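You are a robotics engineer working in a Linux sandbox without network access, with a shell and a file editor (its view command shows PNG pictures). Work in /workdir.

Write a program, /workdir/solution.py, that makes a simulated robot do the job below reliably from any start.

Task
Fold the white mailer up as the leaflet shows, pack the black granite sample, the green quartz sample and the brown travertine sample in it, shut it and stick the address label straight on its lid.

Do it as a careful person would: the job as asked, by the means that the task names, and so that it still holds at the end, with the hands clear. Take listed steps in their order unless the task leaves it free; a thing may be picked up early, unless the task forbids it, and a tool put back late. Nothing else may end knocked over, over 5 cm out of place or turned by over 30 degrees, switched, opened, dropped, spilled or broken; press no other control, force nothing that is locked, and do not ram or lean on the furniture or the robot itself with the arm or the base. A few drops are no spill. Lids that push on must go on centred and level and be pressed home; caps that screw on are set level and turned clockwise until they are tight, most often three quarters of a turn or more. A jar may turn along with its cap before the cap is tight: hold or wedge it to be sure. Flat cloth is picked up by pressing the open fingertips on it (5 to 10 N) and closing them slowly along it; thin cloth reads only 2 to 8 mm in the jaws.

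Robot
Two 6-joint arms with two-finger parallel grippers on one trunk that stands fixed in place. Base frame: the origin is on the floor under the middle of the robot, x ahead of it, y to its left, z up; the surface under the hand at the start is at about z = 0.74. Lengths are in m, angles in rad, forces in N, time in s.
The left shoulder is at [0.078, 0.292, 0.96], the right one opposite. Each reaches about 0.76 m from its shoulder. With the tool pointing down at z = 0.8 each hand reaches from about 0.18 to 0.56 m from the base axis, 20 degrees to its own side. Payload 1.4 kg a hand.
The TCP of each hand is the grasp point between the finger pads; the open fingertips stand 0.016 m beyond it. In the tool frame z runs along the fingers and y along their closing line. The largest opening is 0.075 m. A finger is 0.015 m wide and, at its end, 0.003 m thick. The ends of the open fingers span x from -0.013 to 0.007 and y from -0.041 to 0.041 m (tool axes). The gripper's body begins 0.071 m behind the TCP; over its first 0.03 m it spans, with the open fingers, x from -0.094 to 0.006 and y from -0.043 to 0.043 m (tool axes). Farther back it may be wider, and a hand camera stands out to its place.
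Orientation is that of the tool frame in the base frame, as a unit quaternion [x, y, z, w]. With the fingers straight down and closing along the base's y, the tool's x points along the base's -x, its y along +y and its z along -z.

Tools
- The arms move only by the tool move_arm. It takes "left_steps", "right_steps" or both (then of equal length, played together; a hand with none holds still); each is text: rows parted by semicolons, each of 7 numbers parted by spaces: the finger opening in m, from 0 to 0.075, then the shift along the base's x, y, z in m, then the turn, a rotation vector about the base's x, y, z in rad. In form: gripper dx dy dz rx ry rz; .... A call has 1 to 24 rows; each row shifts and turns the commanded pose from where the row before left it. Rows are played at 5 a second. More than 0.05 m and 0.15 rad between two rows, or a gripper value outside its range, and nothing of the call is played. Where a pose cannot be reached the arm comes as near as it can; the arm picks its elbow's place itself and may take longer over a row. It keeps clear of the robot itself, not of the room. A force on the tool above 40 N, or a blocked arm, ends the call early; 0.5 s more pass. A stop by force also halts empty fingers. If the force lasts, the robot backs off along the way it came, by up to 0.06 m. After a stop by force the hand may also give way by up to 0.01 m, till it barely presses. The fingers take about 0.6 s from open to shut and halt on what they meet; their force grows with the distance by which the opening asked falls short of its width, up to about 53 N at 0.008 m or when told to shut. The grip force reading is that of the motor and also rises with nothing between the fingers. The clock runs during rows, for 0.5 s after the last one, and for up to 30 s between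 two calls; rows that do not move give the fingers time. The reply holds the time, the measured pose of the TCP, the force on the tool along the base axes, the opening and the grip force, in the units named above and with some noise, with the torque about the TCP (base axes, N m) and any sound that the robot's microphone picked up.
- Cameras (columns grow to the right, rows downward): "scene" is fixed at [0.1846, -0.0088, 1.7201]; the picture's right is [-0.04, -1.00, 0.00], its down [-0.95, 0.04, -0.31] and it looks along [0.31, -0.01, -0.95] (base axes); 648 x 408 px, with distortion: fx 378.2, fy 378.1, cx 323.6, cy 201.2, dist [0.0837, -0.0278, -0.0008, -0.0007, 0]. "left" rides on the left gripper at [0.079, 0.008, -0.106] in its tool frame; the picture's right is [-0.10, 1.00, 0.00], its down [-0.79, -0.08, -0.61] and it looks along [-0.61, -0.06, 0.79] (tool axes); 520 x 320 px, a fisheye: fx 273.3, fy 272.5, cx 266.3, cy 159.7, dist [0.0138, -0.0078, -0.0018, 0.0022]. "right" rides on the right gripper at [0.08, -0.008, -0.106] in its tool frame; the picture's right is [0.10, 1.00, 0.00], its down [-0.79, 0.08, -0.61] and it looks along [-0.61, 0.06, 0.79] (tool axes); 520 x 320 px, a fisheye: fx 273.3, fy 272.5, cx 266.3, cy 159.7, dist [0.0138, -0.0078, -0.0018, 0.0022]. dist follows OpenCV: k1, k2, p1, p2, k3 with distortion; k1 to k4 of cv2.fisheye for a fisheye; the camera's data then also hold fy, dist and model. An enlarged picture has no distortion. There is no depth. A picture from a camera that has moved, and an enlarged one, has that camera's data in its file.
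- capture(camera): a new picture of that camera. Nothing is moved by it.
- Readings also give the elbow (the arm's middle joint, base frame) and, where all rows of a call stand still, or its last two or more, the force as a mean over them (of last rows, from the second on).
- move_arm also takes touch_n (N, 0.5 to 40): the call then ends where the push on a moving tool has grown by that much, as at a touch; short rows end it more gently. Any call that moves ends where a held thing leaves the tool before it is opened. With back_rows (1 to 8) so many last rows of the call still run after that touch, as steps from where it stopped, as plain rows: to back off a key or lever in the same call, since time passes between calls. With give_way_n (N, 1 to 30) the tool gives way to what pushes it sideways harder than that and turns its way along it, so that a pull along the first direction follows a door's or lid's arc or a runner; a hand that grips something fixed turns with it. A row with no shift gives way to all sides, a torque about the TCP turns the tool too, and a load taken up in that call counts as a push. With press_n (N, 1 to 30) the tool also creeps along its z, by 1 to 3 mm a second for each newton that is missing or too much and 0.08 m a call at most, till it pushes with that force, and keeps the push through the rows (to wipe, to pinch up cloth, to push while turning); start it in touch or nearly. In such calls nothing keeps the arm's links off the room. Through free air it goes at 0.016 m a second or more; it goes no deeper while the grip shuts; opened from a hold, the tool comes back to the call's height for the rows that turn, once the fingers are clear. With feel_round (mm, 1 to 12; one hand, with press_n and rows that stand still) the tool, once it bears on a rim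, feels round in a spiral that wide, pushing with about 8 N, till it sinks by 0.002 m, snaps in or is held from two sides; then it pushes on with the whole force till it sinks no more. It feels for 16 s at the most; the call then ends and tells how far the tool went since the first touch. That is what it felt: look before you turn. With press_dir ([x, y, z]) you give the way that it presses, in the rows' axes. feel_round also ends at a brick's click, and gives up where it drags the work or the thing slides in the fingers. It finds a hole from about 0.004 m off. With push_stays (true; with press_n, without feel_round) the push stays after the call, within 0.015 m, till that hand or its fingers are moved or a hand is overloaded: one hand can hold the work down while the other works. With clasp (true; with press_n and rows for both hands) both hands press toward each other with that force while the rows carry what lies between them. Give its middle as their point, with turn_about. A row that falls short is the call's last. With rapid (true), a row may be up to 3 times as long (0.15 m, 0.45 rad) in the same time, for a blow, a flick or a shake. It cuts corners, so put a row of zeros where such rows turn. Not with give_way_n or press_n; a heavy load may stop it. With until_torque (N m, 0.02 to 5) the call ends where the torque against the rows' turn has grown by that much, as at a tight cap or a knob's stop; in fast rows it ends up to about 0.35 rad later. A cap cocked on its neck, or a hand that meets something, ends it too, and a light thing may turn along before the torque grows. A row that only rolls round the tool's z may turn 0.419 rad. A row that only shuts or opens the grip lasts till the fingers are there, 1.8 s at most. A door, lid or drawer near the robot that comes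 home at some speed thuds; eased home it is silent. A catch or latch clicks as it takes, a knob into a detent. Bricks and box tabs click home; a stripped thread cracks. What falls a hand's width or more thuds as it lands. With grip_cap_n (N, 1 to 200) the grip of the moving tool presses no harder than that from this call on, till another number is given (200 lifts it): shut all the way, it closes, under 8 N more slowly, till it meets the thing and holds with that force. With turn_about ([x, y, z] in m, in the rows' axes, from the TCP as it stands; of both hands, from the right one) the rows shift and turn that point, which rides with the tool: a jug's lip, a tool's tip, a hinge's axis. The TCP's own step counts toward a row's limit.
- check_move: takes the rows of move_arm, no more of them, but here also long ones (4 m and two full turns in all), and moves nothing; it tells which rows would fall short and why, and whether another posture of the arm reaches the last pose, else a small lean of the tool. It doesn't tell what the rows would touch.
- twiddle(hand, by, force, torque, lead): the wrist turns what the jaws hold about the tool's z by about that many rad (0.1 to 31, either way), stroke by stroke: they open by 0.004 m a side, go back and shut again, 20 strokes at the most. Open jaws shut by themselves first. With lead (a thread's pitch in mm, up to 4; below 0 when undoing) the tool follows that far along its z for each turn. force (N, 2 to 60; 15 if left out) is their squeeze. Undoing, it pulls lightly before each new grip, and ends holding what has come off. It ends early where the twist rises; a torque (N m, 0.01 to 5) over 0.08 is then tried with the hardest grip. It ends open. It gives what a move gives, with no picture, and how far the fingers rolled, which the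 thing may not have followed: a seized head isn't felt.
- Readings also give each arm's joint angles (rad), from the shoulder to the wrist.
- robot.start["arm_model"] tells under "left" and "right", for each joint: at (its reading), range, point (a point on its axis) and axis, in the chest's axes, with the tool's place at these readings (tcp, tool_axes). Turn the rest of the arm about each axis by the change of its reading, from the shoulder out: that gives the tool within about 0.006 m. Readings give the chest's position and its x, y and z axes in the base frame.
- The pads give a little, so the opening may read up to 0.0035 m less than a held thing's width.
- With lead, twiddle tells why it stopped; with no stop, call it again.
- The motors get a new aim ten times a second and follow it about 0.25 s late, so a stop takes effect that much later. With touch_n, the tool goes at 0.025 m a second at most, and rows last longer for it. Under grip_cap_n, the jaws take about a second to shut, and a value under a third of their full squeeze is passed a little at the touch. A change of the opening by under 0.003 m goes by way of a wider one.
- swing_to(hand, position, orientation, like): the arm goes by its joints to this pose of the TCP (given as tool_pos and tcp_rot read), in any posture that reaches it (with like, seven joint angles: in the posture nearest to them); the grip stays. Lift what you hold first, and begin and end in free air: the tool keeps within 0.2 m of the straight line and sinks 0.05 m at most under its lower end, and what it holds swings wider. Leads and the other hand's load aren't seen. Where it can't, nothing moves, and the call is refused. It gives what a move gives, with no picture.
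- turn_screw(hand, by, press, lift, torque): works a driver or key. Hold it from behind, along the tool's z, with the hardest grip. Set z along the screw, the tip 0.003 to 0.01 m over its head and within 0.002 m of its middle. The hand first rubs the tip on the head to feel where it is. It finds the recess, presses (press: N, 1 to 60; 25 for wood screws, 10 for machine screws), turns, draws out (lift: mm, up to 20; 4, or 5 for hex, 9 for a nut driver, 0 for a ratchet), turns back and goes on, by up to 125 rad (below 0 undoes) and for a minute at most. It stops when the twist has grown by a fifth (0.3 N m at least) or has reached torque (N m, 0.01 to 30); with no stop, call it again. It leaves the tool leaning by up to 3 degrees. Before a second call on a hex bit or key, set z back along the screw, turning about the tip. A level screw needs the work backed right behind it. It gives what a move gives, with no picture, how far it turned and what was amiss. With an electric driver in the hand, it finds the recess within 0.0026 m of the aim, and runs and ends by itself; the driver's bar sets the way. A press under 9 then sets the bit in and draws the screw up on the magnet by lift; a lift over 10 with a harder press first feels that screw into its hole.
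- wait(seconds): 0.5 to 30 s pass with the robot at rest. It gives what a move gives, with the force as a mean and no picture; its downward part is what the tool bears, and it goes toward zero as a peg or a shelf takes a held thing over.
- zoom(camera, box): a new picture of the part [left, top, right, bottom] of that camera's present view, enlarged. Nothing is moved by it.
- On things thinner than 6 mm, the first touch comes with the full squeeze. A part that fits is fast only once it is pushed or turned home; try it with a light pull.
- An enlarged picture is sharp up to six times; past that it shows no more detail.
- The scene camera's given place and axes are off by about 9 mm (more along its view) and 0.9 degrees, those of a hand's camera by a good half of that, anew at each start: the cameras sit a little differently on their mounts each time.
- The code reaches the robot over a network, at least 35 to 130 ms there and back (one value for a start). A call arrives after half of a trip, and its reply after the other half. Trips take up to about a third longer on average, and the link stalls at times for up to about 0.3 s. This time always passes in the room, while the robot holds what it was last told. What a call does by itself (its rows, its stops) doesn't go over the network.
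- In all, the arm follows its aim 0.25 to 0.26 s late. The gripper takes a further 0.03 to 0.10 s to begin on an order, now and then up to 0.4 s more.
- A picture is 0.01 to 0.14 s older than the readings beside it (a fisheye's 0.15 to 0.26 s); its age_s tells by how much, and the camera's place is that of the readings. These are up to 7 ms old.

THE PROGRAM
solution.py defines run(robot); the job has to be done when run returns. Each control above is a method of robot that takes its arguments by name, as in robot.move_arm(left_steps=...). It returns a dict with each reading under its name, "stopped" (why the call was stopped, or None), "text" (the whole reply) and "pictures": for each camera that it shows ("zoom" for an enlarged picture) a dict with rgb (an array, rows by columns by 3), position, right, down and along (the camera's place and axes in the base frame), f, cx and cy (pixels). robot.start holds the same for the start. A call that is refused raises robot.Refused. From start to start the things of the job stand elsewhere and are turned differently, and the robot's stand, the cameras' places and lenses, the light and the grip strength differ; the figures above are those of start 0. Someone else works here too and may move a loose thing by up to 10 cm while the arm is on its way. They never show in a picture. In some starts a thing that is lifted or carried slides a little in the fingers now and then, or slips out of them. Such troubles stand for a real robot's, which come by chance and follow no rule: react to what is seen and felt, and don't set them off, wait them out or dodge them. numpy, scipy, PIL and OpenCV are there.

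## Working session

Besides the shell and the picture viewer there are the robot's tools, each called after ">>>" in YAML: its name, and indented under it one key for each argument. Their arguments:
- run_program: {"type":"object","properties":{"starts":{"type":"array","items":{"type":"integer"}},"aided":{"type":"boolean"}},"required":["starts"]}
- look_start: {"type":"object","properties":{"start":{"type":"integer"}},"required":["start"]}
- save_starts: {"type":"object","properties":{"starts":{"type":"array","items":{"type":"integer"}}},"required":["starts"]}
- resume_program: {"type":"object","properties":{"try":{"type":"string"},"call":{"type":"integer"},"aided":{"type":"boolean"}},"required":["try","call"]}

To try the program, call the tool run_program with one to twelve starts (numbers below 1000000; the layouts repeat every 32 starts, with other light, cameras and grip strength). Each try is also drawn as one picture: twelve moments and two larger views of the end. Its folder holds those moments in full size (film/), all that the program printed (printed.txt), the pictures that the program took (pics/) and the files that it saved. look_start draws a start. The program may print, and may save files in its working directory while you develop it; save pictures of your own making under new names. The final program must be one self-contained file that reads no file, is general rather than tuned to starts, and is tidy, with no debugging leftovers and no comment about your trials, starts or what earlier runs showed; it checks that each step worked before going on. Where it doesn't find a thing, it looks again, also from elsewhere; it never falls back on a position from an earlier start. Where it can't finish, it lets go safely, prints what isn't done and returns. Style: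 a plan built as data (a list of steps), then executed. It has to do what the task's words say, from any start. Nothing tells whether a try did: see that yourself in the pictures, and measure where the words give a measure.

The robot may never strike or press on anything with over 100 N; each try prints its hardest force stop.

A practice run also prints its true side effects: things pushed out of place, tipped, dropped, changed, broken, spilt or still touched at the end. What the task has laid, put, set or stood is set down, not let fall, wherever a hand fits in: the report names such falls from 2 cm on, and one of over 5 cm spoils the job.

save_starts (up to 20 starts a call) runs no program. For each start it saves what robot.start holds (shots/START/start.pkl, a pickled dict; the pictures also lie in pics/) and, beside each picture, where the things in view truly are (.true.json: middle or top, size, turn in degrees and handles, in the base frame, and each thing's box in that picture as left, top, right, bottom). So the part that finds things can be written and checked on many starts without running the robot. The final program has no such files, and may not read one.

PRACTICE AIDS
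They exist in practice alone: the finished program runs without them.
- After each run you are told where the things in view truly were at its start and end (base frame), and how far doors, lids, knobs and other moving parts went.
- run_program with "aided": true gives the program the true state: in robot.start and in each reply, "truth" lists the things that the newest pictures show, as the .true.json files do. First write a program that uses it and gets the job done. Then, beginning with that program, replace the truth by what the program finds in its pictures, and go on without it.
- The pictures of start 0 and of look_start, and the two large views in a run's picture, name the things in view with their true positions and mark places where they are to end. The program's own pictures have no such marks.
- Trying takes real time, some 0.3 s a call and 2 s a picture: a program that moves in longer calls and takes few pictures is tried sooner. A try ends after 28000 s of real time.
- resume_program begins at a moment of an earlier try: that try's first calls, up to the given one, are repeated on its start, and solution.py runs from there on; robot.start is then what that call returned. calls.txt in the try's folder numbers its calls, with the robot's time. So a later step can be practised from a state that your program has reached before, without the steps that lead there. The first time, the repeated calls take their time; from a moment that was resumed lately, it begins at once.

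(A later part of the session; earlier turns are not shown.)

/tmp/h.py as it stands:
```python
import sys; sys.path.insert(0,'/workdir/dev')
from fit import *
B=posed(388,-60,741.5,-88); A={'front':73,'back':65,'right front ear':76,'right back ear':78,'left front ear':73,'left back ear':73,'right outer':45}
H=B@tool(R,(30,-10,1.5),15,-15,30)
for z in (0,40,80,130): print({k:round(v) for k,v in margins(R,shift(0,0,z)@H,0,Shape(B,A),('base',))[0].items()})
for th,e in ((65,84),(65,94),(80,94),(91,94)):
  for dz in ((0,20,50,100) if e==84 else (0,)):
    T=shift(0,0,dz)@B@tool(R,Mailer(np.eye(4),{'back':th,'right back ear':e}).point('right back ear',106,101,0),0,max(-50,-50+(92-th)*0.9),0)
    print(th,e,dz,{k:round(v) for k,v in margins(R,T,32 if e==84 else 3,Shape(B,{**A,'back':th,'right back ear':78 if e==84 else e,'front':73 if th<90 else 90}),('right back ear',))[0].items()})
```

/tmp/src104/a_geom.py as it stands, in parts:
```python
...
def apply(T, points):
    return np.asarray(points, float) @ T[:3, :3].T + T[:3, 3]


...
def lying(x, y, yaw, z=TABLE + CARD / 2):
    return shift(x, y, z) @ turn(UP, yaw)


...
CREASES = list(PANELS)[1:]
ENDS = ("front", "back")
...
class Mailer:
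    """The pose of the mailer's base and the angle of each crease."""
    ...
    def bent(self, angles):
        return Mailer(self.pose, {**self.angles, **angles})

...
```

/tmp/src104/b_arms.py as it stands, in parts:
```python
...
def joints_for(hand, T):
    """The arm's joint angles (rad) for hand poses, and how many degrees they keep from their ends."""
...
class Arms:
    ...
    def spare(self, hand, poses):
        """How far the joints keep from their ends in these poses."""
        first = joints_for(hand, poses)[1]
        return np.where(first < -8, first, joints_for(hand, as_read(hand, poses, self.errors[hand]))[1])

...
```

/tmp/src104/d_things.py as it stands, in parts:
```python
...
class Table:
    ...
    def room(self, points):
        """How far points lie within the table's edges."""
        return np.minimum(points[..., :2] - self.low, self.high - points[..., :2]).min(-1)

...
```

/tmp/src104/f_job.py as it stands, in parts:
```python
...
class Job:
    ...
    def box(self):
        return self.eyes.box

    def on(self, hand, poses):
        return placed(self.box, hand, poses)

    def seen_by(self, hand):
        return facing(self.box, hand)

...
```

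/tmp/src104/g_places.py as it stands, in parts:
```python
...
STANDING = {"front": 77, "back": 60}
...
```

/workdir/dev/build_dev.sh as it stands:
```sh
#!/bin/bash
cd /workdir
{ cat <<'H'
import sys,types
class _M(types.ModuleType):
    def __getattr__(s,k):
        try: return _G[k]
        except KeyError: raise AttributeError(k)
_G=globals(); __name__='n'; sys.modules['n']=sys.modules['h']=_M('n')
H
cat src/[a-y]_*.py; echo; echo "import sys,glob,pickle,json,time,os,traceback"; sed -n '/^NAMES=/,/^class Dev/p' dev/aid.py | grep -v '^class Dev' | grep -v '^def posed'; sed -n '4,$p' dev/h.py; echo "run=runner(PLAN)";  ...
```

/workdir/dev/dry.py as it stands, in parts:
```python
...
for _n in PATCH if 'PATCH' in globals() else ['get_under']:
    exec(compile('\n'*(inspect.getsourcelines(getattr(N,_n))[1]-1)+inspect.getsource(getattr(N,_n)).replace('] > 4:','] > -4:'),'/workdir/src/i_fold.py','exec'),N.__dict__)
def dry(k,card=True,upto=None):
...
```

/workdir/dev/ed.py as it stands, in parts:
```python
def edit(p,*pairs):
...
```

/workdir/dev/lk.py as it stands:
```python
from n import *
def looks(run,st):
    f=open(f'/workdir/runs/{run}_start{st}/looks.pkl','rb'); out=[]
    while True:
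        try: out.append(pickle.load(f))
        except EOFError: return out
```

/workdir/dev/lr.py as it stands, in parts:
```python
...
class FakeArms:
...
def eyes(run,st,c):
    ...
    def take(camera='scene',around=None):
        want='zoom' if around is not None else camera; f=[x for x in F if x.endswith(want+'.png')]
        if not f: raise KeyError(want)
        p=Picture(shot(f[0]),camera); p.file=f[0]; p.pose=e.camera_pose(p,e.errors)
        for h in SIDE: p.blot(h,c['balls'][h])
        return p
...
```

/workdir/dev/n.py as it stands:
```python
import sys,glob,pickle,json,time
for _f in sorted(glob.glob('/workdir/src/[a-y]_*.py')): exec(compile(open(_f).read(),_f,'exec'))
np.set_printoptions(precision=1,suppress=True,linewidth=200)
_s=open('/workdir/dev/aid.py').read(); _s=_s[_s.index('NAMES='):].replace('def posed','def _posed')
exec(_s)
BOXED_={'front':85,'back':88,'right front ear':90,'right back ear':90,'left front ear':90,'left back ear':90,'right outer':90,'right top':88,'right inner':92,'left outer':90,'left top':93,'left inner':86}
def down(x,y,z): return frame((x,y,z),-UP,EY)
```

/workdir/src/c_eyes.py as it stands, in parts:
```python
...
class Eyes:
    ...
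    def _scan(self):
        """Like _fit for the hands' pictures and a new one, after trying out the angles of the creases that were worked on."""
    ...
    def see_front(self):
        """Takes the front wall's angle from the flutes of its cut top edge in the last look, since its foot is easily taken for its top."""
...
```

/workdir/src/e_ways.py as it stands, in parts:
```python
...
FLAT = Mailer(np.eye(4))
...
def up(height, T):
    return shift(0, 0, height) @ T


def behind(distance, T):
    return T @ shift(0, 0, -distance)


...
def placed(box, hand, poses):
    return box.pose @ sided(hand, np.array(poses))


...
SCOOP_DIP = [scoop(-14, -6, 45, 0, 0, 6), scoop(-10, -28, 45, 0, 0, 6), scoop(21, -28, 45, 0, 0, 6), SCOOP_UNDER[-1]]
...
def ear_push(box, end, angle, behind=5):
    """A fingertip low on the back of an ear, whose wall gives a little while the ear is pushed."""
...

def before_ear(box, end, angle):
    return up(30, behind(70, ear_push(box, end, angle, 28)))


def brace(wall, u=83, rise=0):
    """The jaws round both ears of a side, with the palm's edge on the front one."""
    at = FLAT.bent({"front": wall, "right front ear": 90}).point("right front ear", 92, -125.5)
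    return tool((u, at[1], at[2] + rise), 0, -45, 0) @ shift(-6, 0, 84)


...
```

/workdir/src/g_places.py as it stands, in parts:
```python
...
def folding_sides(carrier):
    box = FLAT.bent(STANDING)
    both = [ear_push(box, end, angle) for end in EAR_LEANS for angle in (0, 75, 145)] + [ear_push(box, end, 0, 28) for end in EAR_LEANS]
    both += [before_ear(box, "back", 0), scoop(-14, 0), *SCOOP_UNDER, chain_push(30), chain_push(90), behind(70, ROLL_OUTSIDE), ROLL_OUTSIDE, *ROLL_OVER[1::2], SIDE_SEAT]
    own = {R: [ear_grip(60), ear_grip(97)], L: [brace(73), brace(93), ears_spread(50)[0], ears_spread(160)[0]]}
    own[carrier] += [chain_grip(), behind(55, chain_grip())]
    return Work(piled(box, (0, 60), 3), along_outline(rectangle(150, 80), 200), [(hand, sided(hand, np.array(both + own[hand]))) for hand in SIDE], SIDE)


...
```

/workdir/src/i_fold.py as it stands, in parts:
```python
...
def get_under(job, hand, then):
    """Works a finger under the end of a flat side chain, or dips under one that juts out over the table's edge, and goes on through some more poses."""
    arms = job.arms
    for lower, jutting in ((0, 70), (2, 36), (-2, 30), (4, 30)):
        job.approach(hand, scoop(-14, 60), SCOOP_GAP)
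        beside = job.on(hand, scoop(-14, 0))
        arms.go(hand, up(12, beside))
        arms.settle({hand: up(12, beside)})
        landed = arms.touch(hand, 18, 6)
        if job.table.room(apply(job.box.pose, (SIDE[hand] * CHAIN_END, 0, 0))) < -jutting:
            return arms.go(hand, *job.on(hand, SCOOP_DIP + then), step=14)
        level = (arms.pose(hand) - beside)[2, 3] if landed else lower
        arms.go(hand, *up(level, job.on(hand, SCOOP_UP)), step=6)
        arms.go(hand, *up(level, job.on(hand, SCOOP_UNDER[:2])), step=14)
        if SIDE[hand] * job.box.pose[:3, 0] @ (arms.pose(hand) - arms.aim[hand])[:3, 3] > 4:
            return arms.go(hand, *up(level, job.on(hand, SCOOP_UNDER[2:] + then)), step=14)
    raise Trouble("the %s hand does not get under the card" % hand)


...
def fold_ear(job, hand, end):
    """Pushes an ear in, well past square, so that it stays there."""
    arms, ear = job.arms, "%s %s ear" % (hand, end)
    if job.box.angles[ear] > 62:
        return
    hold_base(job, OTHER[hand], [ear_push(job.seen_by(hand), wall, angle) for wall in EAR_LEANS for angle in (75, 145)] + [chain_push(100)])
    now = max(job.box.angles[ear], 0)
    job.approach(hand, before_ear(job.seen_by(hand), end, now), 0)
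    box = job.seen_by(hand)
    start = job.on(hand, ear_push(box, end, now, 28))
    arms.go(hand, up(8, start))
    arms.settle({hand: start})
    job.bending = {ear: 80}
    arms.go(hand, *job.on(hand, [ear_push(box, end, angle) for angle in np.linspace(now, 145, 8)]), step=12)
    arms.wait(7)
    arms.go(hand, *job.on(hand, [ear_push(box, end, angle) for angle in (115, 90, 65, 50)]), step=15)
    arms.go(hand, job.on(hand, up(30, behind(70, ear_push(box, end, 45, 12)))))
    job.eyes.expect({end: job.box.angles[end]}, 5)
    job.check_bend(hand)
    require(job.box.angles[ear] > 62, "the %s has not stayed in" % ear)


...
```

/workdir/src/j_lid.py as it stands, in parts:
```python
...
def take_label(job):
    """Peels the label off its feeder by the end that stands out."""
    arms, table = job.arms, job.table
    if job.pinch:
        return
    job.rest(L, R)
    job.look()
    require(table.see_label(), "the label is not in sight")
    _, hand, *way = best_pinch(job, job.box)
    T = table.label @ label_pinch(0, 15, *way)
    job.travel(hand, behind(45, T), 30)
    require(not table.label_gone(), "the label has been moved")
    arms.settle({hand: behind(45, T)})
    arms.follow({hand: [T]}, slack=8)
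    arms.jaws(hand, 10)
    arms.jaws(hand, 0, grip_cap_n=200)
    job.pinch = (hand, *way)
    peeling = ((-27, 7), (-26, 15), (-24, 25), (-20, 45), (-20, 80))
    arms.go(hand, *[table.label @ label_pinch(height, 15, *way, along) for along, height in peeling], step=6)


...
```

```bash
cd /workdir/dev; cat > /tmp/q.py <<'E'
from ed import edit
edit('src/i_fold.py',('        if job.table.room(apply(','        if not landed and job.table.room(apply('))
edit('src/j_lid.py',('''    arms, table = job.arms, job.table
    if job.pinch''','''    arms, table = job.arms, job.table
    if job.pinch'''))
from n import *
for h,p in ((R,lying(378,-163,-93)),(L,lying(375,135,-85)),(L,lying(360,195,-90)),(R,lying(390,-150,-95))):
    print(h,joints_for(h,placed(Mailer(p),h,SCOOP_DIP))[1], joints_for(h,placed(Mailer(p),h,[before_ear(FLAT.bent(STANDING),e,0) for e in ENDS]))[1])
E
python3 - < /tmp/q.py; (for k in 0 1 2 3 4 5 6 7 8 9 10 11 12 13 14 15 16 17 18 19 20 21 22 23 24 25 26 27; do echo $k; done | OMP_NUM_THREADS=1 xargs -P $(nproc) -n 1 python3 pl.py 2>&1 | sort -n > /tmp/pl_after.txt); diff <(cut -c1-70 /tmp/pl_before.txt) <(cut -c1-70 /tmp/pl_after.txt)
```

```text
right [22.2 25.8 32.  24.4] [39.4  8.6]
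left [31.  34.8 41.  32.7] [31.8 18.5]
left [13.6 17.  23.5 16.3] [37.  -0.4]
right [26.5 30.1 36.4 28.5] [36.7 12.6]
1c1
< 0 ease 8 r 1 0 st(411 -19 -103) to(340 -30 -16) si(435 60 -90) gr>l30(
---
> 0 ease 3 r 1 0 st(411 -19 -103) to(340 -30 -16) si(435 30 -90) gr>l30(
3,4c3,4
< 2 ease 6 r 1 2 st(330 150 -84) to(310 30 0) si(375 120 -95) gr>l30(599
< 3 ease 11 r 1 2 st(410 -30 -96) to(340 -30 -16) si(390 -45 -95) bl>l0(
---
> 2 ease -1 l 1 2 st(340 30 -96) to(325 0 8) si(360 -150 -90) free (26 1
> 3 ease 11 r 1 2 st(410 -30 -96) to(340 -30 -16) si(375 -30 -90) bl>l30
10,11c10,11
< 9 ease 10 l 1 2 st(410 30 -90) to(340 -30 0) si(390 -150 -90) free (12
< 10 ease 8 r 1 2 st(330 0 -84) to(310 30 0) si(375 120 -95) br>l30(623 
---
> 9 ease 10 l 1 2 st(410 30 -90) to(340 -30 0) si(390 -120 -95) free (12
> 10 ease 3 l 1 2 st(330 30 -96) to(310 15 16) si(360 -150 -90) gr>l0(44
14c14
< 13 ease 6 r 1 2 st(330 30 -84) to(325 45 4) si(375 165 -95) gr>l30(599
---
> 13 ease 1 l 1 2 st(370 60 -90) to(310 15 16) si(360 -105 -90) free (18
16c16
< 15 ease 10 r 2 2 st(410 -90 -96) to(325 0 -8) si(375 135 -90) gr>l30(6
---
> 15 ease 10 r 1 2 st(410 -90 -96) to(325 0 -8) si(390 -30 -90) gr>l0(50
19,20c19,20
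< 18 ease 10 r 1 2 st(390 30 -96) to(340 -30 -16) si(390 60 -95) gr>l15(
< 19 ease 10 l 1 2 st(370 -90 -102) to(310 -30 0) si(405 90 -85) free (1
---
> 18 ease 10 l 1 2 st(370 0 -96) to(325 -30 0) si(390 75 -85) gr>l15(575
> 19 ease 10 l 1 2 st(370 -90 -102) to(310 -30 0) si(390 75 -85) gr>r30(
24c24
< 23 ease 11 l 1 2 st(340 -90 -102) to(340 30 16) si(390 15 -85) gr>l30(
---
> 23 ease 11 l 1 2 st(340 -90 -102) to(340 30 16) si(375 0 -90) gr>l30(6
27c27
< 26 ease 11 r 1 0 st(432 56 -97) to(340 -30 -16) si(405 90 -90) gr>l15(
---
> 26 ease 11 r 1 0 st(432 56 -97) to(340 -30 -16) si(390 90 -90) gr>l15(
```

```bash
cd /workdir/dev; cat > /tmp/q.py <<'E'
from ed import edit
edit('src/g_places.py',('before_ear(box, "back", 0), ',''))
from n import *
b=FLAT.bent(STANDING)
for h,p in ((L,lying(360,195,-90)),(L,lying(358,196,-89)),(R,lying(378,-163,-93)),(R,lying(435,60,-90)),(L,lying(435,60,-90)),(R,lying(375,165,-95)),(L,lying(375,165,-95)),(L,lying(390,-150,-90))):
  for e in ENDS:
    T=ear_push(b,e,0,28)
    q,sp=joints_for(h,placed(Mailer(p),h,[up(a,behind(c,T)) for a,c in ((0,0),(30,70),(30,45),(45,25),(60,0),(70,30))]))
    print(h,p[:2,3],e,sp, np.degrees(q[1]))
E
python3 - < /tmp/q.py; sed -n '/^def joints_for/,/^def balls_at/p;/^def within_reach/,/^class/p' ../src/b_arms.py
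```

```text
left [360. 195.] front [37.1 37.  42.7 41.3 39.4 38.5] [ 41.7  14.6 128.8  51.  -30.5  -9.3]
left [360. 195.] back [21.9 -0.4  6.8  9.8 14.   4.5] [ 24.3  65.3  48.7  88.4 -40.1  18.1]
left [358. 196.] front [35.7 37.4 41.3 39.9 38.  38.9] [ 42.6  13.5 130.3  50.6 -30.5  -9.4]
left [358. 196.] back [23.7  1.7  8.6 11.5 15.6  6.2] [ 25.   63.3  52.5  86.3 -40.2  17.7]
right [ 378. -163.] front [31.4 39.4 36.4 35.4 34.  38.3] [-34.5   9.  135.6  43.7  32.5  21.1]
right [ 378. -163.] back [26.8  8.6 15.  17.8 21.6 12.5] [-21.4  60.5  57.5  79.4  42.2 -10.7]
right [435.  60.] front [35.4 39.9 39.2 37.5 35.4 37.9] [ 16.6  10.4 135.1  13.7  26.7  76.5]
right [435.  60.] back [9.6 7.8 9.  8.8 8.4 6.9] [ 6.4 64.8 48.5 60.3 44.6 23.5]
left [435.  60.] front [38.7 42.4 40.8 40.9 40.9 43.3] [  8.3  11.3 132.6  29.3 -32.8 -48.7]
left [435.  60.] back [ 6.8 -0.9  2.3  3.7  5.5  1.4] [  6.9  73.4  31.4  82.  -44.6  -4.7]
right [375. 165.] front [6.5 8.6 7.8 7.2 6.5 7.4] [ 46.3   6.8 141.4   0.   10.8 109.4]
right [375. 165.] back [43.1 48.  48.1 45.5 42.1 44. ] [19.6 44.2 89.  24.2 40.  47.4]
left [375. 165.] front [41.7 38.  44.9 45.6 43.9 39.6] [ 32.9  17.3 124.9  50.  -31.4 -13.6]
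left [375. 165.] back [ 10.7 -11.   -0.4   3.6   8.4  -2.3] [ 17.8  77.   25.2  99.  -40.7  16.4]
left [ 390. -150.] front [17.8 21.3 20.  18.9 17.8 19.2] [-37.1   9.5 137.5   4.4 -18.  -96.7]
left [ 390. -150.] back [23.7 27.  26.5 24.8 22.6 23.2] [-17.5  53.7  70.5  39.  -42.4 -38.5]
def joints_for(hand, T):
    """The arm's joint angles (rad) for hand poses, and how many degrees they keep from their ends."""
    wrist = T[..., :3, :3] @ WRIST + T[..., :3, 3] - SHOULDER[hand]
    swing = np.arctan2(wrist[..., 1], wrist[..., 0])
    out = np.stack([np.cos(swing), np.sin(swing), 0 * swing], -1)
    x, z = T[..., :3, 0], T[..., :3, 2]
    sideways = np.arcsin(np.clip(np.sum(z * np.cross(UP, out), -1), -1, 1))
    pitch = np.arctan2(-z[..., 2], np.sum(z * out, -1))
    top = np.sin(pitch)[..., None] * out + np.cos(pitch)[..., None] * UP
    roll = np.arctan2(np.sum(np.cross(x, top) * z, -1), -np.sum(x * top, -1))
    radius = np.sum(wrist * out, -1)
    far, high = radius - 20 - WRIST_LINK * np.cos(pitch), wrist[..., 2] + WRIST_LINK * np.sin(pitch)
    span, lower = np.hypot(far, high), np.linalg.norm(FOREARM)
    lift = np.arctan2(far, high) - np.arccos(np.clip((UPPER_ARM ** 2 + span ** 2 - lower ** 2) / (2 * UPPER_ARM * span), -1, 1))
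    slope = np.arctan2(UPPER_ARM * np.cos(lift) - high, far - UPPER_ARM * np.sin(lift)) + np.arctan2(FOREARM[1], FOREARM[0])
    q = np.stack([swing, lift, slope - lift + np.pi / 2, pitch - slope, sideways, roll], -1)
    spare = (JOINT_SWAY - np.abs(np.degrees(q) - JOINT_MIDDLE)).min(-1)
    return q, np.minimum(spare, np.minimum(UPPER_ARM + lower - 8 - span, radius - 110) / 2)


def arm_at(hand, q):
    """The hand's poses for joint angles, and the middles of the balls that cover the links."""
    q = np.moveaxis(q, -1, 0)[..., None]
    out = np.cos(q[0]) * EX + np.sin(q[0]) * EY

    def axes(slope):
        return np.cos(slope) * out - np.sin(slope) * UP, np.sin(slope) * out + np.cos(slope) * UP

    slope = q[1] + q[2] - np.pi / 2
    along, top = axes(slope + q[3])
    shoulder = SHOULDER[hand] + 20 * out
    elbow = shoulder + UPPER_ARM * axes(q[1])[1]
    knuckle = elbow + FOREARM[0] * axes(slope)[0] + FOREARM[1] * axes(slope)[1]
    wrist = knuckle + WRIST_LINK * along
    z = np.cos(q[4]) * along + np.sin(q[4]) * np.cross(UP, out)
    x = np.sin(q[5]) * np.cross(top, z) - np.cos(q[5]) * top
    T = np.zeros(x.shape[:-1] + (4, 4))
    T[..., :3, :] = np.stack([x, np.cross(z, x), z, wrist - WRIST[0] * x - WRIST[2] * z], -1)
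    T[..., 3, 3] = 1
    links = [wrist, wrist + 40 * top, (wrist + knuckle) / 2, knuckle] + [elbow + (knuckle - elbow) * t for t in np.arange(6) / 6]
    return T, np.stack(links + [shoulder + (elbow - shoulder) * t for t in (0.4, 0.7)], -2)


def within_reach(hand, T):
def within_reach(hand, T):
    """A pose with the same place of the fingertips, leaning otherwise where a joint would be near its end."""
    """A pose with the same place of the fingertips, leaning otherwise where a joint would be near its end."""
    for _ in range(12):
    for _ in range(12):
        q = np.clip(np.degrees(joints_for(hand, T)[0]) - JOINT_MIDDLE, 5 - JOINT_SWAY, JOINT_SWAY - 5) + JOINT_MIDDLE
        q = np.clip(np.degrees(joints_for(hand, T)[0]) - JOINT_MIDDLE, 5 - JOINT_SWAY, JOINT_SWAY - 5) + JOINT_MIDDLE
        near = arm_at(hand, np.radians(q))[0]
        near = arm_at(hand, np.radians(q))[0]
        T = shift((T - near)[:3, 3]) @ near
        T = shift((T - near)[:3, 3]) @ near
    return T
    return T




def joints_moved(hand, T, offsets):
def joints_moved(hand, T, offsets):
    q = joints_for(hand, T)[0]
    q = joints_for(hand, T)[0]
    return arm_at(hand, q + np.radians(offsets))[0] @ inverse(arm_at(hand, q)[0]) @ T
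    return arm_at(hand, q + np.radians(offsets))[0] @ inverse(arm_at(hand, q)[0]) @ T




def truly(hand, T, errors):
def truly(hand, T, errors):
    """Where a hand is that reads as T, given the errors of the arm's joints and of its foot."""
    """Where a hand is that reads as T, given the errors of the arm's joints and of its foot."""
    return nudge(errors[6:], SHOULDER[hand]) @ joints_moved(hand, T, errors[:6])
    return nudge(errors[6:], SHOULDER[hand]) @ joints_moved(hand, T, errors[:6])




def as_read(hand, T, errors):
def as_read(hand, T, errors):
    return joints_moved(hand, inverse(nudge(errors[6:], SHOULDER[hand])) @ T, -errors[:6])
    return joints_moved(hand, inverse(nudge(errors[6:], SHOULDER[hand])) @ T, -errors[:6])




def balls_at(hand, q, gap):
def balls_at(hand, q, gap):
    T, links = arm_at(hand, q)
    finger = FINGER_BALLS[:, :3] + (0, gap / 2, 0)
    local = np.vstack([finger, finger * (1, -1, 1), HAND_BALLS[:, :3]])
    return np.concatenate([local @ np.swapaxes(T[..., :3, :3], -1, -2) + T[..., None, :3, 3], links], -2)


def before_chest(points, radii):
    """How far the middles of balls keep from the chest, which the larger ones may overlap a little."""
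    return np.maximum(points[..., 0] - CHEST_X, points[..., 2] - CHEST_Z) + np.where(radii == CAMERA_RADIUS, -3, radii / 3)


class Room:
```

```bash
cd /workdir/dev; cat > /tmp/q.py <<'E'
from ed import edit
edit('src/e_ways.py',(('def before_ear(','def brace(wall'),''))
edit('src/i_fold.py',('before_ear(job.seen_by(hand), end, now)','clear_of(ear_push(job.seen_by(hand), end, now, 28))'),
('job.on(hand, up(30, behind(70, ear_push(box, end, 45, 12))))','job.on(hand, clear_of(ear_push(box, end, 45, 12)))'),
('''    arms, ear = job.arms, "%s %s ear" % (hand, end)
    if job''','''    arms, ear = job.arms, "%s %s ear" % (hand, end)

    def clear_of(T):
        poses = np.array([up(30 * share, behind(70 * share, T)) for share in (1, 0.8, 0.6, 0.45)])
        return poses[np.argmax(np.minimum(arms.spare(hand, job.on(hand, poses)), 1))]

    if job'''))
E
python3 - < /tmp/q.py; diff -r /tmp/src104 ../src | grep '^[<>]' | cut -c1-170 | wc -l; ./build_dev.sh; cd ..; python3 -m pyflakes <(cat src/[a-y]*.py) 2>/dev/null | head; cd dev; timeout 500 python3 dry.py n 28 2>&1 | tail -5;  timeout 500 python3 dry.py n 2 2>&1 | tail -15
```

```text
78
    r=Shots(k); job=Job(r); e=job.eyes; T={t['name']:t for t in json.load(open(f'/workdir/shots/{k}/pics/000_scene.true.json'))['things']}
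  File "/workdir/dev/lays.py", line 5, in __init__
    def __init__(s,k): s.start=pickle.load(open(f'/workdir/shots/{k}/start.pkl','rb'))
                                           ~~~~^^^^^^^^^^^^^^^^^^^^^^^^^^^^^^^^^^^^^^
FileNotFoundError: [Errno 2] No such file or directory: '/workdir/shots/28/start.pkl'
== 2 r r calls 162 t 354 cpu 14 (51, 'AttributeError("\'NoneType\' object has no attribute \'camera\'")', ['lock_side:375', 'roll_side:356', 'brace_walls:316', 'see_front:407', 'camera_pose:229'])
   35 leaveblank:192R=thing5
```

```bash
cd /workdir/dev; grep -n "look" dry.py | head -5; cat > /tmp/q.py <<'E'
from lr import *
for st,ns in ((160,(210,216,218,229)),(165,(280,286,299)),(164,())):
    C={c['n']:c for c in looks('104',st)}
    for n in ns:
        c=C[n]; e=eyes('104',st,c); e.loose=dict.fromkeys(CREASES,1.0); e.pictures=[e.take(h) for h in c['hands']]; f=e._scan(); e.box,e.errors,e.doubt=f[:3]; a=e.box.angles['front']; e.see_front(); print(st,n,round(a),e.box.angles['front'])
E
python3 - < /tmp/q.py
```

```text
59:def _look(s,*h,**k): s.box=s.box.at(lying(*s.box.pose[:2,3],yaw_of(s.box.pose))); s.changed={}; s.support=1; return True
60:Eyes.look=_look; Table.see_stone=lambda *a:True; Table.see_label=lambda *a:True; Table.label_gone=lambda *a:False; Table.label_turn=lambda *a:0; Table.find_stones=lambda *a:True
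61:Eyes.look_aloft=lambda s,g,h:g[0]; _sp=Arms.go
160 210 80 85.3
160 216 81 90.8
160 218 81 93.3
160 229 81 92.3
165 280 80 89.8
165 286 81 93.8
165 299 80 80.10562238361709
```

```bash
cd /workdir/dev; sed -i 's/^Eyes.look=_look;/Eyes.see_front=lambda s:None; Eyes.look=_look;/' dry.py; timeout 280 python3 dry.py n 2 10 2>&1 | tail -15; cp -r ../src /tmp/src105; ./build_dev.sh
```

```text
== 2 r l calls 404 t 784 cpu 29 
   35 leaveblank:192R=thing5
   104 foldflap:125L=arm10 foldflap:125R=arm10
== 10 r l calls 402 t 774 cpu 26 
   104 foldflap:125L=arm10 foldflap:125R=arm10
```

>>> run_program:
  starts: [160,162,165,188,167,168,169,170,171,172,173,174]

```text
start 160: the program ran to its end; ended at 935 s after 569 calls; force stops 0; side effects: none; picture: runs/105_start160/film.png
truly, at the start (base frame, m): white mailer middle [0.411, -0.019, 0.741], turned -103.0 degrees; black granite sample middle [0.384, 0.251, 0.748], turned 6.0 degrees; white mailer inside top [0.415, -0.02, 0.743], turned -103.0 degrees; green quartz sample middle [0.552, 0.275, 0.748], turned 57.0 degrees; brown travertine sample middle [0.618, 0.159, 0.748], turned -125.0 degrees; address label middle [0.633, -0.259, 0.8], turned -121.0 degrees; white mailer left front ear middle [0.346, 0.102, 0.741], turned to -0.0 degrees (shut 90.0, open 0.0); white mailer left inner wall middle [0.455, 0.178, 0.741], turned to 0.0 degrees (shut 90.0, open 0.0); white mailer left wall top middle [0.447, 0.139, 0.741], turned to 0.0 degrees (shut 90.0, open 0.0); white mailer right front ear middle [0.301, -0.101, 0.741], turned to -0.0 degrees (shut 90.0, open 0.0); white mailer left outer wall middle [0.438, 0.099, 0.741], turned to -0.0 degrees (shut 90.0, open 0.0); white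 mailer right outer wall middle [0.385, -0.137, 0.741], turned to -0.0 degrees (shut 90.0, open 0.0); white mailer right wall top middle [0.376, -0.177, 0.741], turned to 0.0 degrees (shut 90.0, open 0.0); white mailer right inner wall middle [0.368, -0.216, 0.741], turned to 0.0 degrees (shut 90.0, open 0.0); white mailer front wall middle [0.322, 0.001, 0.741], turned to -0.0 degrees (shut 90.0, open 0.0); white mailer right back ear middle [0.477, -0.14, 0.741], turned to 0.0 degrees (shut 90.0, open 0.0)
truly, at the end (base frame, m): white mailer middle [0.434, -0.066, 0.741], turned -90.0 degrees; address label middle [0.431, -0.086, 0.815], turned -90.0 degrees; white mailer right wall top middle [0.434, -0.146, 0.817], turned to 89.2 degrees (shut 90.0, open 0.0); white mailer right front ear middle [0.4, -0.146, 0.78], turned to 89.4 degrees (shut 90.0, open 0.0); white mailer right outer wall middle [0.434, -0.149, 0.779], turned to 89.6 degrees (shut 90.0, open 0.0); white mailer right inner wall middle [0.434, -0.142, 0.78], turned to 90.3 degrees (shut 90.0, open 0.0); white mailer right lid wing middle [0.442, -0.138, 0.786], turned to 89.2 degrees (shut 90.0, open 0.0); white mailer right back ear middle [0.466, -0.146, 0.779], turned to 89.5 degrees (shut 90.0, open 0.0); white mailer front wall middle [0.376, -0.065, 0.778], turned to 83.8 degrees (shut 90.0, open 0.0); white mailer tuck flap middle [0.386, -0.065, 0.778], turned to 83.0 degrees (shut 90.0, open 0.0); white mailer lid middle [0.44, -0.066, 0.814], turned to 96.1 degrees (shut 90.0, open 0.0); label feeder middle [0.664, -0.277, 0.77], turned -121.0 degrees
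truly, parts that move: white mailer left front ear turns from 90 (shut) to 0 (open) degrees: -0 at the start, -0 to 155.5 on the way, 89.4 at the end; white mailer left inner wall turns from 90 (shut) to 0 (open) degrees: 0 at the start, 0 to 110.9 on the way, 96.7 at the end; white mailer left wall top turns from 90 (shut) to 0 (open) degrees: 0 at the start, 0 to 92.8 on the way, 82.8 at the end; white mailer right front ear turns from 90 (shut) to 0 (open) degrees: -0 at the start, -0 to 134.3 on the way, 89.4 at the end; white mailer left outer wall turns from 90 (shut) to 0 (open) degrees: -0 at the start, -0 to 90.3 on the way, 89.6 at the end; white mailer right outer wall turns from 90 (shut) to 0 (open) degrees: -0 at the start, -6.7 to 90.4 on the way, 89.6 at the end; white mailer right wall top turns from 90 (shut) to 0 (open) degrees: 0 at the start, -11.3 to 98 on the way, 89.2 at the end; white mailer right inner wall turns from 90 (shut) to 0 (open) degrees: 0 at the start, -11.8 to 110.7 on the way, 90.3 at the end

start 162: the program ran to its end; ended at 965 s after 620 calls; force stops 0; side effects: none; picture: runs/105_start162/film.png
truly, at the start (base frame, m): white mailer middle [0.311, 0.075, 0.741], turned -110.0 degrees; black granite sample middle [0.271, 0.342, 0.748], turned -167.0 degrees; white mailer inside top [0.315, 0.074, 0.743], turned -110.0 degrees; green quartz sample middle [0.495, 0.332, 0.748], turned -171.0 degrees; brown travertine sample middle [0.365, 0.357, 0.748], turned 14.0 degrees; address label middle [0.493, -0.184, 0.8], turned -110.0 degrees; white mailer right outer wall middle [0.27, -0.038, 0.741], turned to -0.0 degrees (shut 90.0, open 0.0); white mailer right wall top middle [0.256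, -0.077, 0.741], turned to 0.0 degrees (shut 90.0, open 0.0); white mailer right front ear middle [0.191, 0.009, 0.741], turned to -0.0 degrees (shut 90.0, open 0.0); white mailer left inner wall middle [0.381, 0.265, 0.741], turned to 0.0 degrees (shut 90.0, open 0.0); white mailer left wall top middle [0.367, 0.227, 0.741], turned to 0.0 degrees (shut 90.0, open 0.0); white mailer left front ear middle [0.263, 0.204, 0.741], turned to -0.0 degrees (shut 90.0, open 0.0); white mailer right back ear middle [0.36, -0.053, 0.741], turned to 0.0 degrees (shut 90.0, open 0.0); white mailer front wall middle [0.226, 0.107, 0.741], turned to -0.0 degrees (shut 90.0, open 0.0); white mailer left outer wall middle [0.353, 0.189, 0.741], turned to -0.0 degrees (shut 90.0, open 0.0); white mailer right inner wall middle [0.242, -0.114, 0.741], turned to 0.0 degrees (shut 90.0, open 0.0)
truly, at the end (base frame, m): white mailer middle [0.436, 0.059, 0.742], turned -79.0 degrees; black granite sample middle [0.438, 0.059, 0.751], turned 99.0 degrees; green quartz sample middle [0.434, 0.057, 0.767], turned -80.0 degrees; brown travertine sample middle [0.436, 0.057, 0.783], turned -81.0 degrees; white mailer left wall top middle [0.421, 0.138, 0.817], turned to 91.3 degrees (shut 90.0, open 0.0); white mailer left front ear middle [0.389, 0.132, 0.779], turned to 89.4 degrees (shut 90.0, open 0.0); white mailer left outer wall middle [0.42, 0.141, 0.779], turned to 89.6 degrees (shut 90.0, open 0.0); white mailer left inner wall middle [0.421, 0.134, 0.78], turned to 88.2 degrees (shut 90.0, open 0.0); white mailer left lid wing middle [0.432, 0.132, 0.786], turned to 89.2 degrees (shut 90.0, open 0.0); white mailer left back ear middle [0.453, 0.144, 0.779], turned to 89.4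 degrees (shut 90.0, open 0.0); label feeder middle [0.526, -0.196, 0.77], turned -110.0 degrees; white mailer lid middle [0.443, 0.061, 0.814], turned to 97.1 degrees (shut 90.0, open 0.0); white mailer front wall middle [0.38, 0.048, 0.779], turned to 85.6 degrees (shut 90.0, open 0.0); white mailer tuck flap middle [0.389, 0.05, 0.778], turned to 81.9 degrees (shut 90.0, open 0.0)
truly, parts that move: white mailer right outer wall turns from 90 (shut) to 0 (open) degrees: -0 at the start, -21.4 to 92 on the way, 89.6 at the end; white mailer right wall top turns from 90 (shut) to 0 (open) degrees: 0 at the start, -7.6 to 98.2 on the way, 87.2 at the end; white mailer right front ear turns from 90 (shut) to 0 (open) degrees: -0 at the start, -0 to 128.6 on the way, 89.4 at the end; white mailer left inner wall turns from 90 (shut) to 0 (open) degrees: 0 at the start, -18.2 to 110.5 on the way, 88.2 at the end; white mailer left wall top turns from 90 (shut) to 0 (open) degrees: 0 at the start, -14.5 to 98 on the way, 91.3 at the end; white mailer left front ear turns from 90 (shut) to 0 (open) degrees: -0 at the start, -0 to 155.7 on the way, 89.4 at the end; white mailer right back ear turns from 90 (shut) to 0 (open) degrees: 0 at the start, 0 to 140.9 on the way, 89.5 at the end; white mailer front wall turns from 90 (shut) to 0 (open) degrees: -0 at the start, -0 to 133 on the way, 85.6 at the end

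start 165: the program ran to its end; ended at 1037 s after 651 calls; force stops 0; side effects: none; picture: runs/105_start165/film.png
truly, at the start (base frame, m): white mailer middle [0.399, -0.021, 0.741], turned -115.0 degrees; black granite sample middle [0.329, 0.249, 0.748], turned -106.0 degrees; white mailer inside top [0.402, -0.022, 0.743], turned -115.0 degrees; green quartz sample middle [0.413, 0.254, 0.748], turned -96.0 degrees; brown travertine sample middle [0.574, 0.157, 0.748], turned 84.0 degrees; address label middle [0.53, -0.264, 0.8], turned -116.0 degrees; white mailer right front ear middle [0.273, -0.076, 0.741], turned to -0.0 degrees (shut 90.0, open 0.0); white mailer right outer wall middle [0.347, -0.13, 0.741], turned to -0.0 degrees (shut 90.0, open 0.0); white mailer right wall top middle [0.33, -0.167, 0.741], turned to 0.0 degrees (shut 90.0, open 0.0); white mailer front wall middle [0.316, 0.018, 0.741], turned to -0.0 degrees (shut 90.0, open 0.0); white mailer right inner wall middle [0.313, -0.204, 0.741], turned to 0.0 degrees (shut 90.0, open 0.0); white mailer right back ear middle [0.436, -0.153, 0.741], turned to 0.0 degrees (shut 90.0, open 0.0); white mailer back wall middle [0.482, -0.06, 0.741], turned to -0.0 degrees (shut 90.0, open 0.0); white mailer left front ear middle [0.362, 0.112, 0.741], turned to -0.0 degrees (shut 90.0, open 0.0); white mailer left outer wall middle [0.45, 0.089, 0.741], turned to -0.0 degrees (shut 90.0, open 0.0); white mailer right lid wing middle [0.52, -0.188, 0.741], turned to 0.0 degrees (shut 90.0, open 0.0)
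truly, at the end (base frame, m): white mailer middle [0.438, 0.067, 0.741], turned -87.0 degrees; address label middle [0.435, 0.048, 0.815], turned -88.0 degrees; white mailer left wall top middle [0.434, 0.147, 0.817], turned to 88.4 degrees (shut 90.0, open 0.0); white mailer left front ear middle [0.401, 0.146, 0.78], turned to 89.4 degrees (shut 90.0, open 0.0); white mailer left outer wall middle [0.434, 0.151, 0.779], turned to 89.6 degrees (shut 90.0, open 0.0); label feeder middle [0.562, -0.28, 0.77], turned -116.0 degrees; white mailer left inner wall middle [0.435, 0.144, 0.78], turned to 91.0 degrees (shut 90.0, open 0.0); white mailer left lid wing middle [0.444, 0.14, 0.786], turned to 89.2 degrees (shut 90.0, open 0.0); white mailer left back ear middle [0.467, 0.149, 0.779], turned to 89.4 degrees (shut 90.0, open 0.0); white mailer front wall middle [0.38, 0.065, 0.778], turned to 84.4 degrees (shut 90.0, open 0.0); white mailer tuck flap middle [0.39, 0.065, 0.778], turned to 82.2 degrees (shut 90.0, open 0.0); white mailer lid middle [0.445, 0.068, 0.814], turned to 96.8 degrees (shut 90.0, open 0.0)
truly, parts that move: white mailer right front ear turns from 90 (shut) to 0 (open) degrees: -0 at the start, -0 to 137.5 on the way, 89.4 at the end; white mailer right outer wall turns from 90 (shut) to 0 (open) degrees: -0 at the start, -6.8 to 90.8 on the way, 89.6 at the end; white mailer right wall top turns from 90 (shut) to 0 (open) degrees: 0 at the start, -11.3 to 97.8 on the way, 83.3 at the end; white mailer front wall turns from 90 (shut) to 0 (open) degrees: -0 at the start, -0.3 to 132.2 on the way, 84.4 at the end; white mailer right inner wall turns from 90 (shut) to 0 (open) degrees: 0 at the start, -11.8 to 109.3 on the way, 96.1 at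 the end; white mailer right back ear turns from 90 (shut) to 0 (open) degrees: 0 at the start, -1.4 to 135.7 on the way, 89.5 at the end; white mailer back wall turns from 90 (shut) to 0 (open) degrees: -0 at the start, -0.7 to 127.5 on the way, 85.7 at the end; white mailer left front ear turns from 90 (shut) to 0 (open) degrees: -0 at the start, -0 to 157.1 on the way, 89.4 at the end

start 188: the program ran to its end; ended at 1076 s after 729 calls; force stops 0; side effects: none; picture: runs/105_start188/film.png
truly, at the start (base frame, m): white mailer middle [0.385, 0.193, 0.741], turned -112.0 degrees; black granite sample middle [0.386, 0.409, 0.748], turned 166.0 degrees; white mailer inside top [0.389, 0.191, 0.743], turned -112.0 degrees; green quartz sample middle [0.696, 0.296, 0.748], turned -140.0 degrees; brown travertine sample middle [0.572, 0.369, 0.748], turned 71.0 degrees; address label middle [0.557, -0.079, 0.8], turned -99.0 degrees; white mailer right inner wall middle [0.309, 0.006, 0.741], turned to 0.0 degrees (shut 90.0, open 0.0); white mailer left front ear middle [0.341, 0.323, 0.741], turned to -0.0 degrees (shut 90.0, open 0.0); white mailer right wall top middle [0.324, 0.043, 0.741], turned to 0.0 degrees (shut 90.0, open 0.0); white mailer left wall top middle [0.446, 0.343, 0.741], turned to 0.0 degrees (shut 90.0, open 0.0); white mailer left outer wall middle [0.43, 0.305, 0.741], turned to -0.0 degrees (shut 90.0, open 0.0); white mailer right outer wall middle [0.339, 0.081, 0.741], turned to -0.0 degrees (shut 90.0, open 0.0); white mailer left inner wall middle [0.461, 0.38, 0.741], turned to 0.0 degrees (shut 90.0, open 0.0); white mailer right front ear middle [0.262, 0.13, 0.741], turned to -0.0 degrees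 (shut 90.0, open 0.0); white mailer front wall middle [0.3, 0.227, 0.741], turned to -0.0 degrees (shut 90.0, open 0.0); white mailer right back ear middle [0.429, 0.062, 0.741], turned to 0.0 degrees (shut 90.0, open 0.0)
truly, at the end (base frame, m): white mailer middle [0.427, 0.078, 0.741], turned -97.0 degrees; address label middle [0.422, 0.059, 0.815], turned -97.0 degrees; white mailer left front ear middle [0.402, 0.162, 0.78], turned to 89.4 degrees (shut 90.0, open 0.0); white mailer left wall top middle [0.437, 0.158, 0.817], turned to 83.3 degrees (shut 90.0, open 0.0); white mailer left outer wall middle [0.437, 0.161, 0.779], turned to 89.6 degrees (shut 90.0, open 0.0); white mailer left inner wall middle [0.436, 0.154, 0.78], turned to 96.1 degrees (shut 90.0, open 0.0); white mailer left lid wing middle [0.445, 0.149, 0.786], turned to 89.2 degrees (shut 90.0, open 0.0); white mailer left back ear middle [0.469, 0.154, 0.779], turned to 89.5 degrees (shut 90.0, open 0.0); white mailer front wall middle [0.369, 0.085, 0.778], turned to 83.0 degrees (shut 90.0, open 0.0); white mailer tuck flap middle [0.379, 0.084, 0.778], turned to 82.2 degrees (shut 90.0, open 0.0); white mailer lid middle [0.434, 0.078, 0.814], turned to 96.8 degrees (shut 90.0, open 0.0)
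truly, parts that move: white mailer right inner wall turns from 90 (shut) to 0 (open) degrees: 0 at the start, -11.8 to 111.8 on the way, 96.8 at the end; white mailer left front ear turns from 90 (shut) to 0 (open) degrees: -0 at the start, -0 to 154.1 on the way, 89.4 at the end; white mailer right wall top turns from 90 (shut) to 0 (open) degrees: 0 at the start, -11.3 to 91.2 on the way, 82.7 at the end; white mailer left wall top turns from 90 (shut) to 0 (open) degrees: 0 at the start, -0.3 to 89.6 on the way, 83.3 at the end; white mailer left outer wall turns from 90 (shut) to 0 (open) degrees: -0 at the start, -0.1 to 90.4 on the way, 89.6 at the end; white mailer right outer wall turns from 90 (shut) to 0 (open) degrees: -0 at the start, -6.7 to 93.1 on the way, 89.6 at the end; white mailer left inner wall turns from 90 (shut) to 0 (open) degrees: 0 at the start, 0 to 110.6 on the way, 96.1 at the end; white mailer right front ear turns from 90 (shut) to 0 (open) degrees: -0 at the start, -0 to 137.7 on the way, 89.4 at the end

start 167: the program ran to its end; ended at 1019 s after 626 calls; force stops 0; side effects: none; picture: runs/105_start167/film.png
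truly, at the start (base frame, m): white mailer middle [0.386, 0.014, 0.741], turned -75.0 degrees; black granite sample middle [0.289, 0.298, 0.748], turned 142.0 degrees; white mailer inside top [0.39, 0.015, 0.743], turned -75.0 degrees; green quartz sample middle [0.442, 0.315, 0.748], turned 10.0 degrees; brown travertine sample middle [0.559, 0.231, 0.748], turned -129.0 degrees; address label middle [0.54, -0.224, 0.8], turned -108.0 degrees; white mailer left inner wall middle [0.336, 0.21, 0.741], turned to 0.0 degrees (shut 90.0, open 0.0); white mailer left wall top middle [0.346, 0.171, 0.741], turned to 0.0 degrees (shut 90.0, open 0.0); white mailer left outer wall middle [0.356, 0.132, 0.741], turned to -0.0 degrees (shut 90.0, open 0.0); white mailer left back ear middle [0.447, 0.138, 0.741], turned to 0.0 degrees (shut 90.0, open 0.0); white mailer left front ear middle [0.273, 0.093, 0.741], turned to -0.0 degrees (shut 90.0, open 0.0); white mailer left lid wing middle [0.536, 0.156, 0.741], turned to 0.0 degrees (shut 90.0, open 0.0); white mailer back wall middle [0.475, 0.037, 0.741], turned to -0.0 degrees (shut 90.0, open 0.0); white mailer front wall middle [0.298, -0.008, 0.741], turned to -0.0 degrees (shut 90.0, open 0.0); white mailer lid middle [0.562, 0.06, 0.741], turned to -0.0 degrees (shut 90.0, open 0.0); white mailer right inner wall middle [0.437, -0.181, 0.741], turned to 0.0 degrees (shut 90.0, open 0.0)
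truly, at the end (base frame, m): white mailer middle [0.429, 0.063, 0.741], turned -83.0 degrees; address label middle [0.43, 0.044, 0.815], turned -84.0 degrees; white mailer left wall top middle [0.42, 0.142, 0.817], turned to 89.5 degrees (shut 90.0, open 0.0); white mailer left front ear middle [0.387, 0.138, 0.78], turned to 89.4 degrees (shut 90.0, open 0.0); white mailer left outer wall middle [0.419, 0.146, 0.779], turned to 89.6 degrees (shut 90.0, open 0.0); white mailer left inner wall middle [0.42, 0.138, 0.78], turned to 90.0 degrees (shut 90.0, open 0.0); white mailer left lid wing middle [0.432, 0.136, 0.786], turned to 89.2 degrees (shut 90.0, open 0.0); white mailer left back ear middle [0.453, 0.146, 0.78], turned to 89.4 degrees (shut 90.0, open 0.0); label feeder middle [0.574, -0.235, 0.77], turned -108.0 degrees; white mailer front wall middle [0.372, 0.056, 0.778], turned to 84.4 degrees (shut 90.0, open 0.0); white mailer lid middle [0.438, 0.064, 0.814], turned to 98.1 degrees (shut 90.0, open 0.0); white mailer tuck flap middle [0.382, 0.057, 0.778], turned to 80.8 degrees (shut 90.0, open 0.0)
truly, parts that move: white mailer left inner wall turns from 90 (shut) to 0 (open) degrees: 0 at the start, -12.2 to 111.2 on the way, 90 at the end; white mailer left wall top turns from 90 (shut) to 0 (open) degrees: 0 at the start, -11.6 to 95.1 on the way, 89.5 at the end; white mailer left outer wall turns from 90 (shut) to 0 (open) degrees: -0 at the start, -6.6 to 90.3 on the way, 89.6 at the end; white mailer left back ear turns from 90 (shut) to 0 (open) degrees: 0 at the start, -1.5 to 149 on the way, 89.4 at the end; white mailer left front ear turns from 90 (shut) to 0 (open) degrees: -0 at the start, -0 to 156.9 on the way, 89.4 at the end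; white mailer left lid wing turns from 90 (shut) to 0 (open) degrees: 0 at the start, -0.8 to 89.2 on the way, 89.2 at the end; white mailer back wall turns from 90 (shut) to 0 (open) degrees: -0 at the start, -0.7 to 126.8 on the way, 84.4 at the end; white mailer front wall turns from 90 (shut) to 0 (open) degrees: -0 at the start, -0.1 to 132.5 on the way, 84.4 at the end

start 168: the program ran to its end; ended at 1091 s after 704 calls; force stops 0; side effects: none; picture: runs/105_start168/film.png
truly, at the start (base frame, m): white mailer middle [0.353, -0.057, 0.741], turned -74.0 degrees; black granite sample middle [0.306, 0.256, 0.748], turned -122.0 degrees; white mailer inside top [0.357, -0.056, 0.743], turned -74.0 degrees; green quartz sample middle [0.606, 0.2, 0.748], turned 105.0 degrees; brown travertine sample middle [0.462, 0.225, 0.748], turned -50.0 degrees; address label middle [0.495, -0.293, 0.8], turned -95.0 degrees; white mailer right front ear middle [0.294, -0.182, 0.741], turned to -0.0 degrees (shut 90.0, open 0.0); white mailer front wall middle [0.265, -0.082, 0.741], turned to -0.0 degrees (shut 90.0, open 0.0); white mailer right outer wall middle [0.386, -0.174, 0.741], turned to -0.0 degrees (shut 90.0, open 0.0); white mailer right wall top middle [0.397, -0.213, 0.741], turned to 0.0 degrees (shut 90.0, open 0.0); white mailer right back ear middle [0.468, -0.133, 0.741], turned to 0.0 degrees (shut 90.0, open 0.0); white mailer back wall middle [0.441, -0.033, 0.741], turned to -0.0 degrees (shut 90.0, open 0.0); white mailer right inner wall middle [0.407, -0.252, 0.741], turned to 0.0 degrees (shut 90.0, open 0.0); white mailer left front ear middle [0.238, 0.019, 0.741], turned to -0.0 degrees (shut 90.0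, open 0.0); white mailer left outer wall middle [0.32, 0.059, 0.741], turned to -0.0 degrees (shut 90.0, open 0.0); white mailer left inner wall middle [0.299, 0.137, 0.741], turned to 0.0 degrees (shut 90.0, open 0.0)
truly, at the end (base frame, m): white mailer middle [0.441, 0.064, 0.741], turned -83.0 degrees; address label middle [0.441, 0.045, 0.815], turned -83.0 degrees; label feeder middle [0.53, -0.296, 0.77], turned -95.0 degrees; white mailer left wall top middle [0.431, 0.144, 0.817], turned to 87.6 degrees (shut 90.0, open 0.0); white mailer left front ear middle [0.398, 0.14, 0.78], turned to 89.4 degrees (shut 90.0, open 0.0); white mailer left outer wall middle [0.431, 0.147, 0.779], turned to 89.6 degrees (shut 90.0, open 0.0); white mailer left inner wall middle [0.432, 0.14, 0.78], turned to 91.9 degrees (shut 90.0, open 0.0); white mailer left lid wing middle [0.443, 0.137, 0.786], turned to 89.2 degrees (shut 90.0, open 0.0); white mailer left back ear middle [0.465, 0.147, 0.78], turned to 89.4 degrees (shut 90.0, open 0.0); white mailer front wall middle [0.384, 0.057, 0.778], turned to 84.3 degrees (shut 90.0, open 0.0); white mailer lid middle [0.45, 0.065, 0.814], turned to 98.1 degrees (shut 90.0, open 0.0); white mailer tuck flap middle [0.394, 0.058, 0.778], turned to 80.8 degrees (shut 90.0, open 0.0)
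truly, parts that move: white mailer right front ear turns from 90 (shut) to 0 (open) degrees: -0 at the start, -0 to 139.4 on the way, 89.4 at the end; white mailer front wall turns from 90 (shut) to 0 (open) degrees: -0 at the start, -0 to 131.5 on the way, 84.3 at the end; white mailer right outer wall turns from 90 (shut) to 0 (open) degrees: -0 at the start, -0.2 to 91.6 on the way, 89.6 at the end; white mailer right wall top turns from 90 (shut) to 0 (open) degrees: 0 at the start, -0.2 to 98.2 on the way, 87.2 at the end; white mailer right back ear turns from 90 (shut) to 0 (open) degrees: 0 at the start, 0 to 139.3 on the way, 89.4 at the end; white mailer back wall turns from 90 (shut) to 0 (open) degrees: -0 at the start, -0.6 to 127.1 on the way, 84.4 at the end; white mailer right inner wall turns from 90 (shut) to 0 (open) degrees: 0 at the start, 0 to 111.5 on the way, 92.3 at the end; white mailer left front ear turns from 90 (shut) to 0 (open) degrees: -0 at the start, -0 to 157.1 on the way, 89.4 at the end

start 169: the program ran to its end; ended at 991 s after 623 calls; force stops 0; side effects: none; picture: runs/105_start169/film.png
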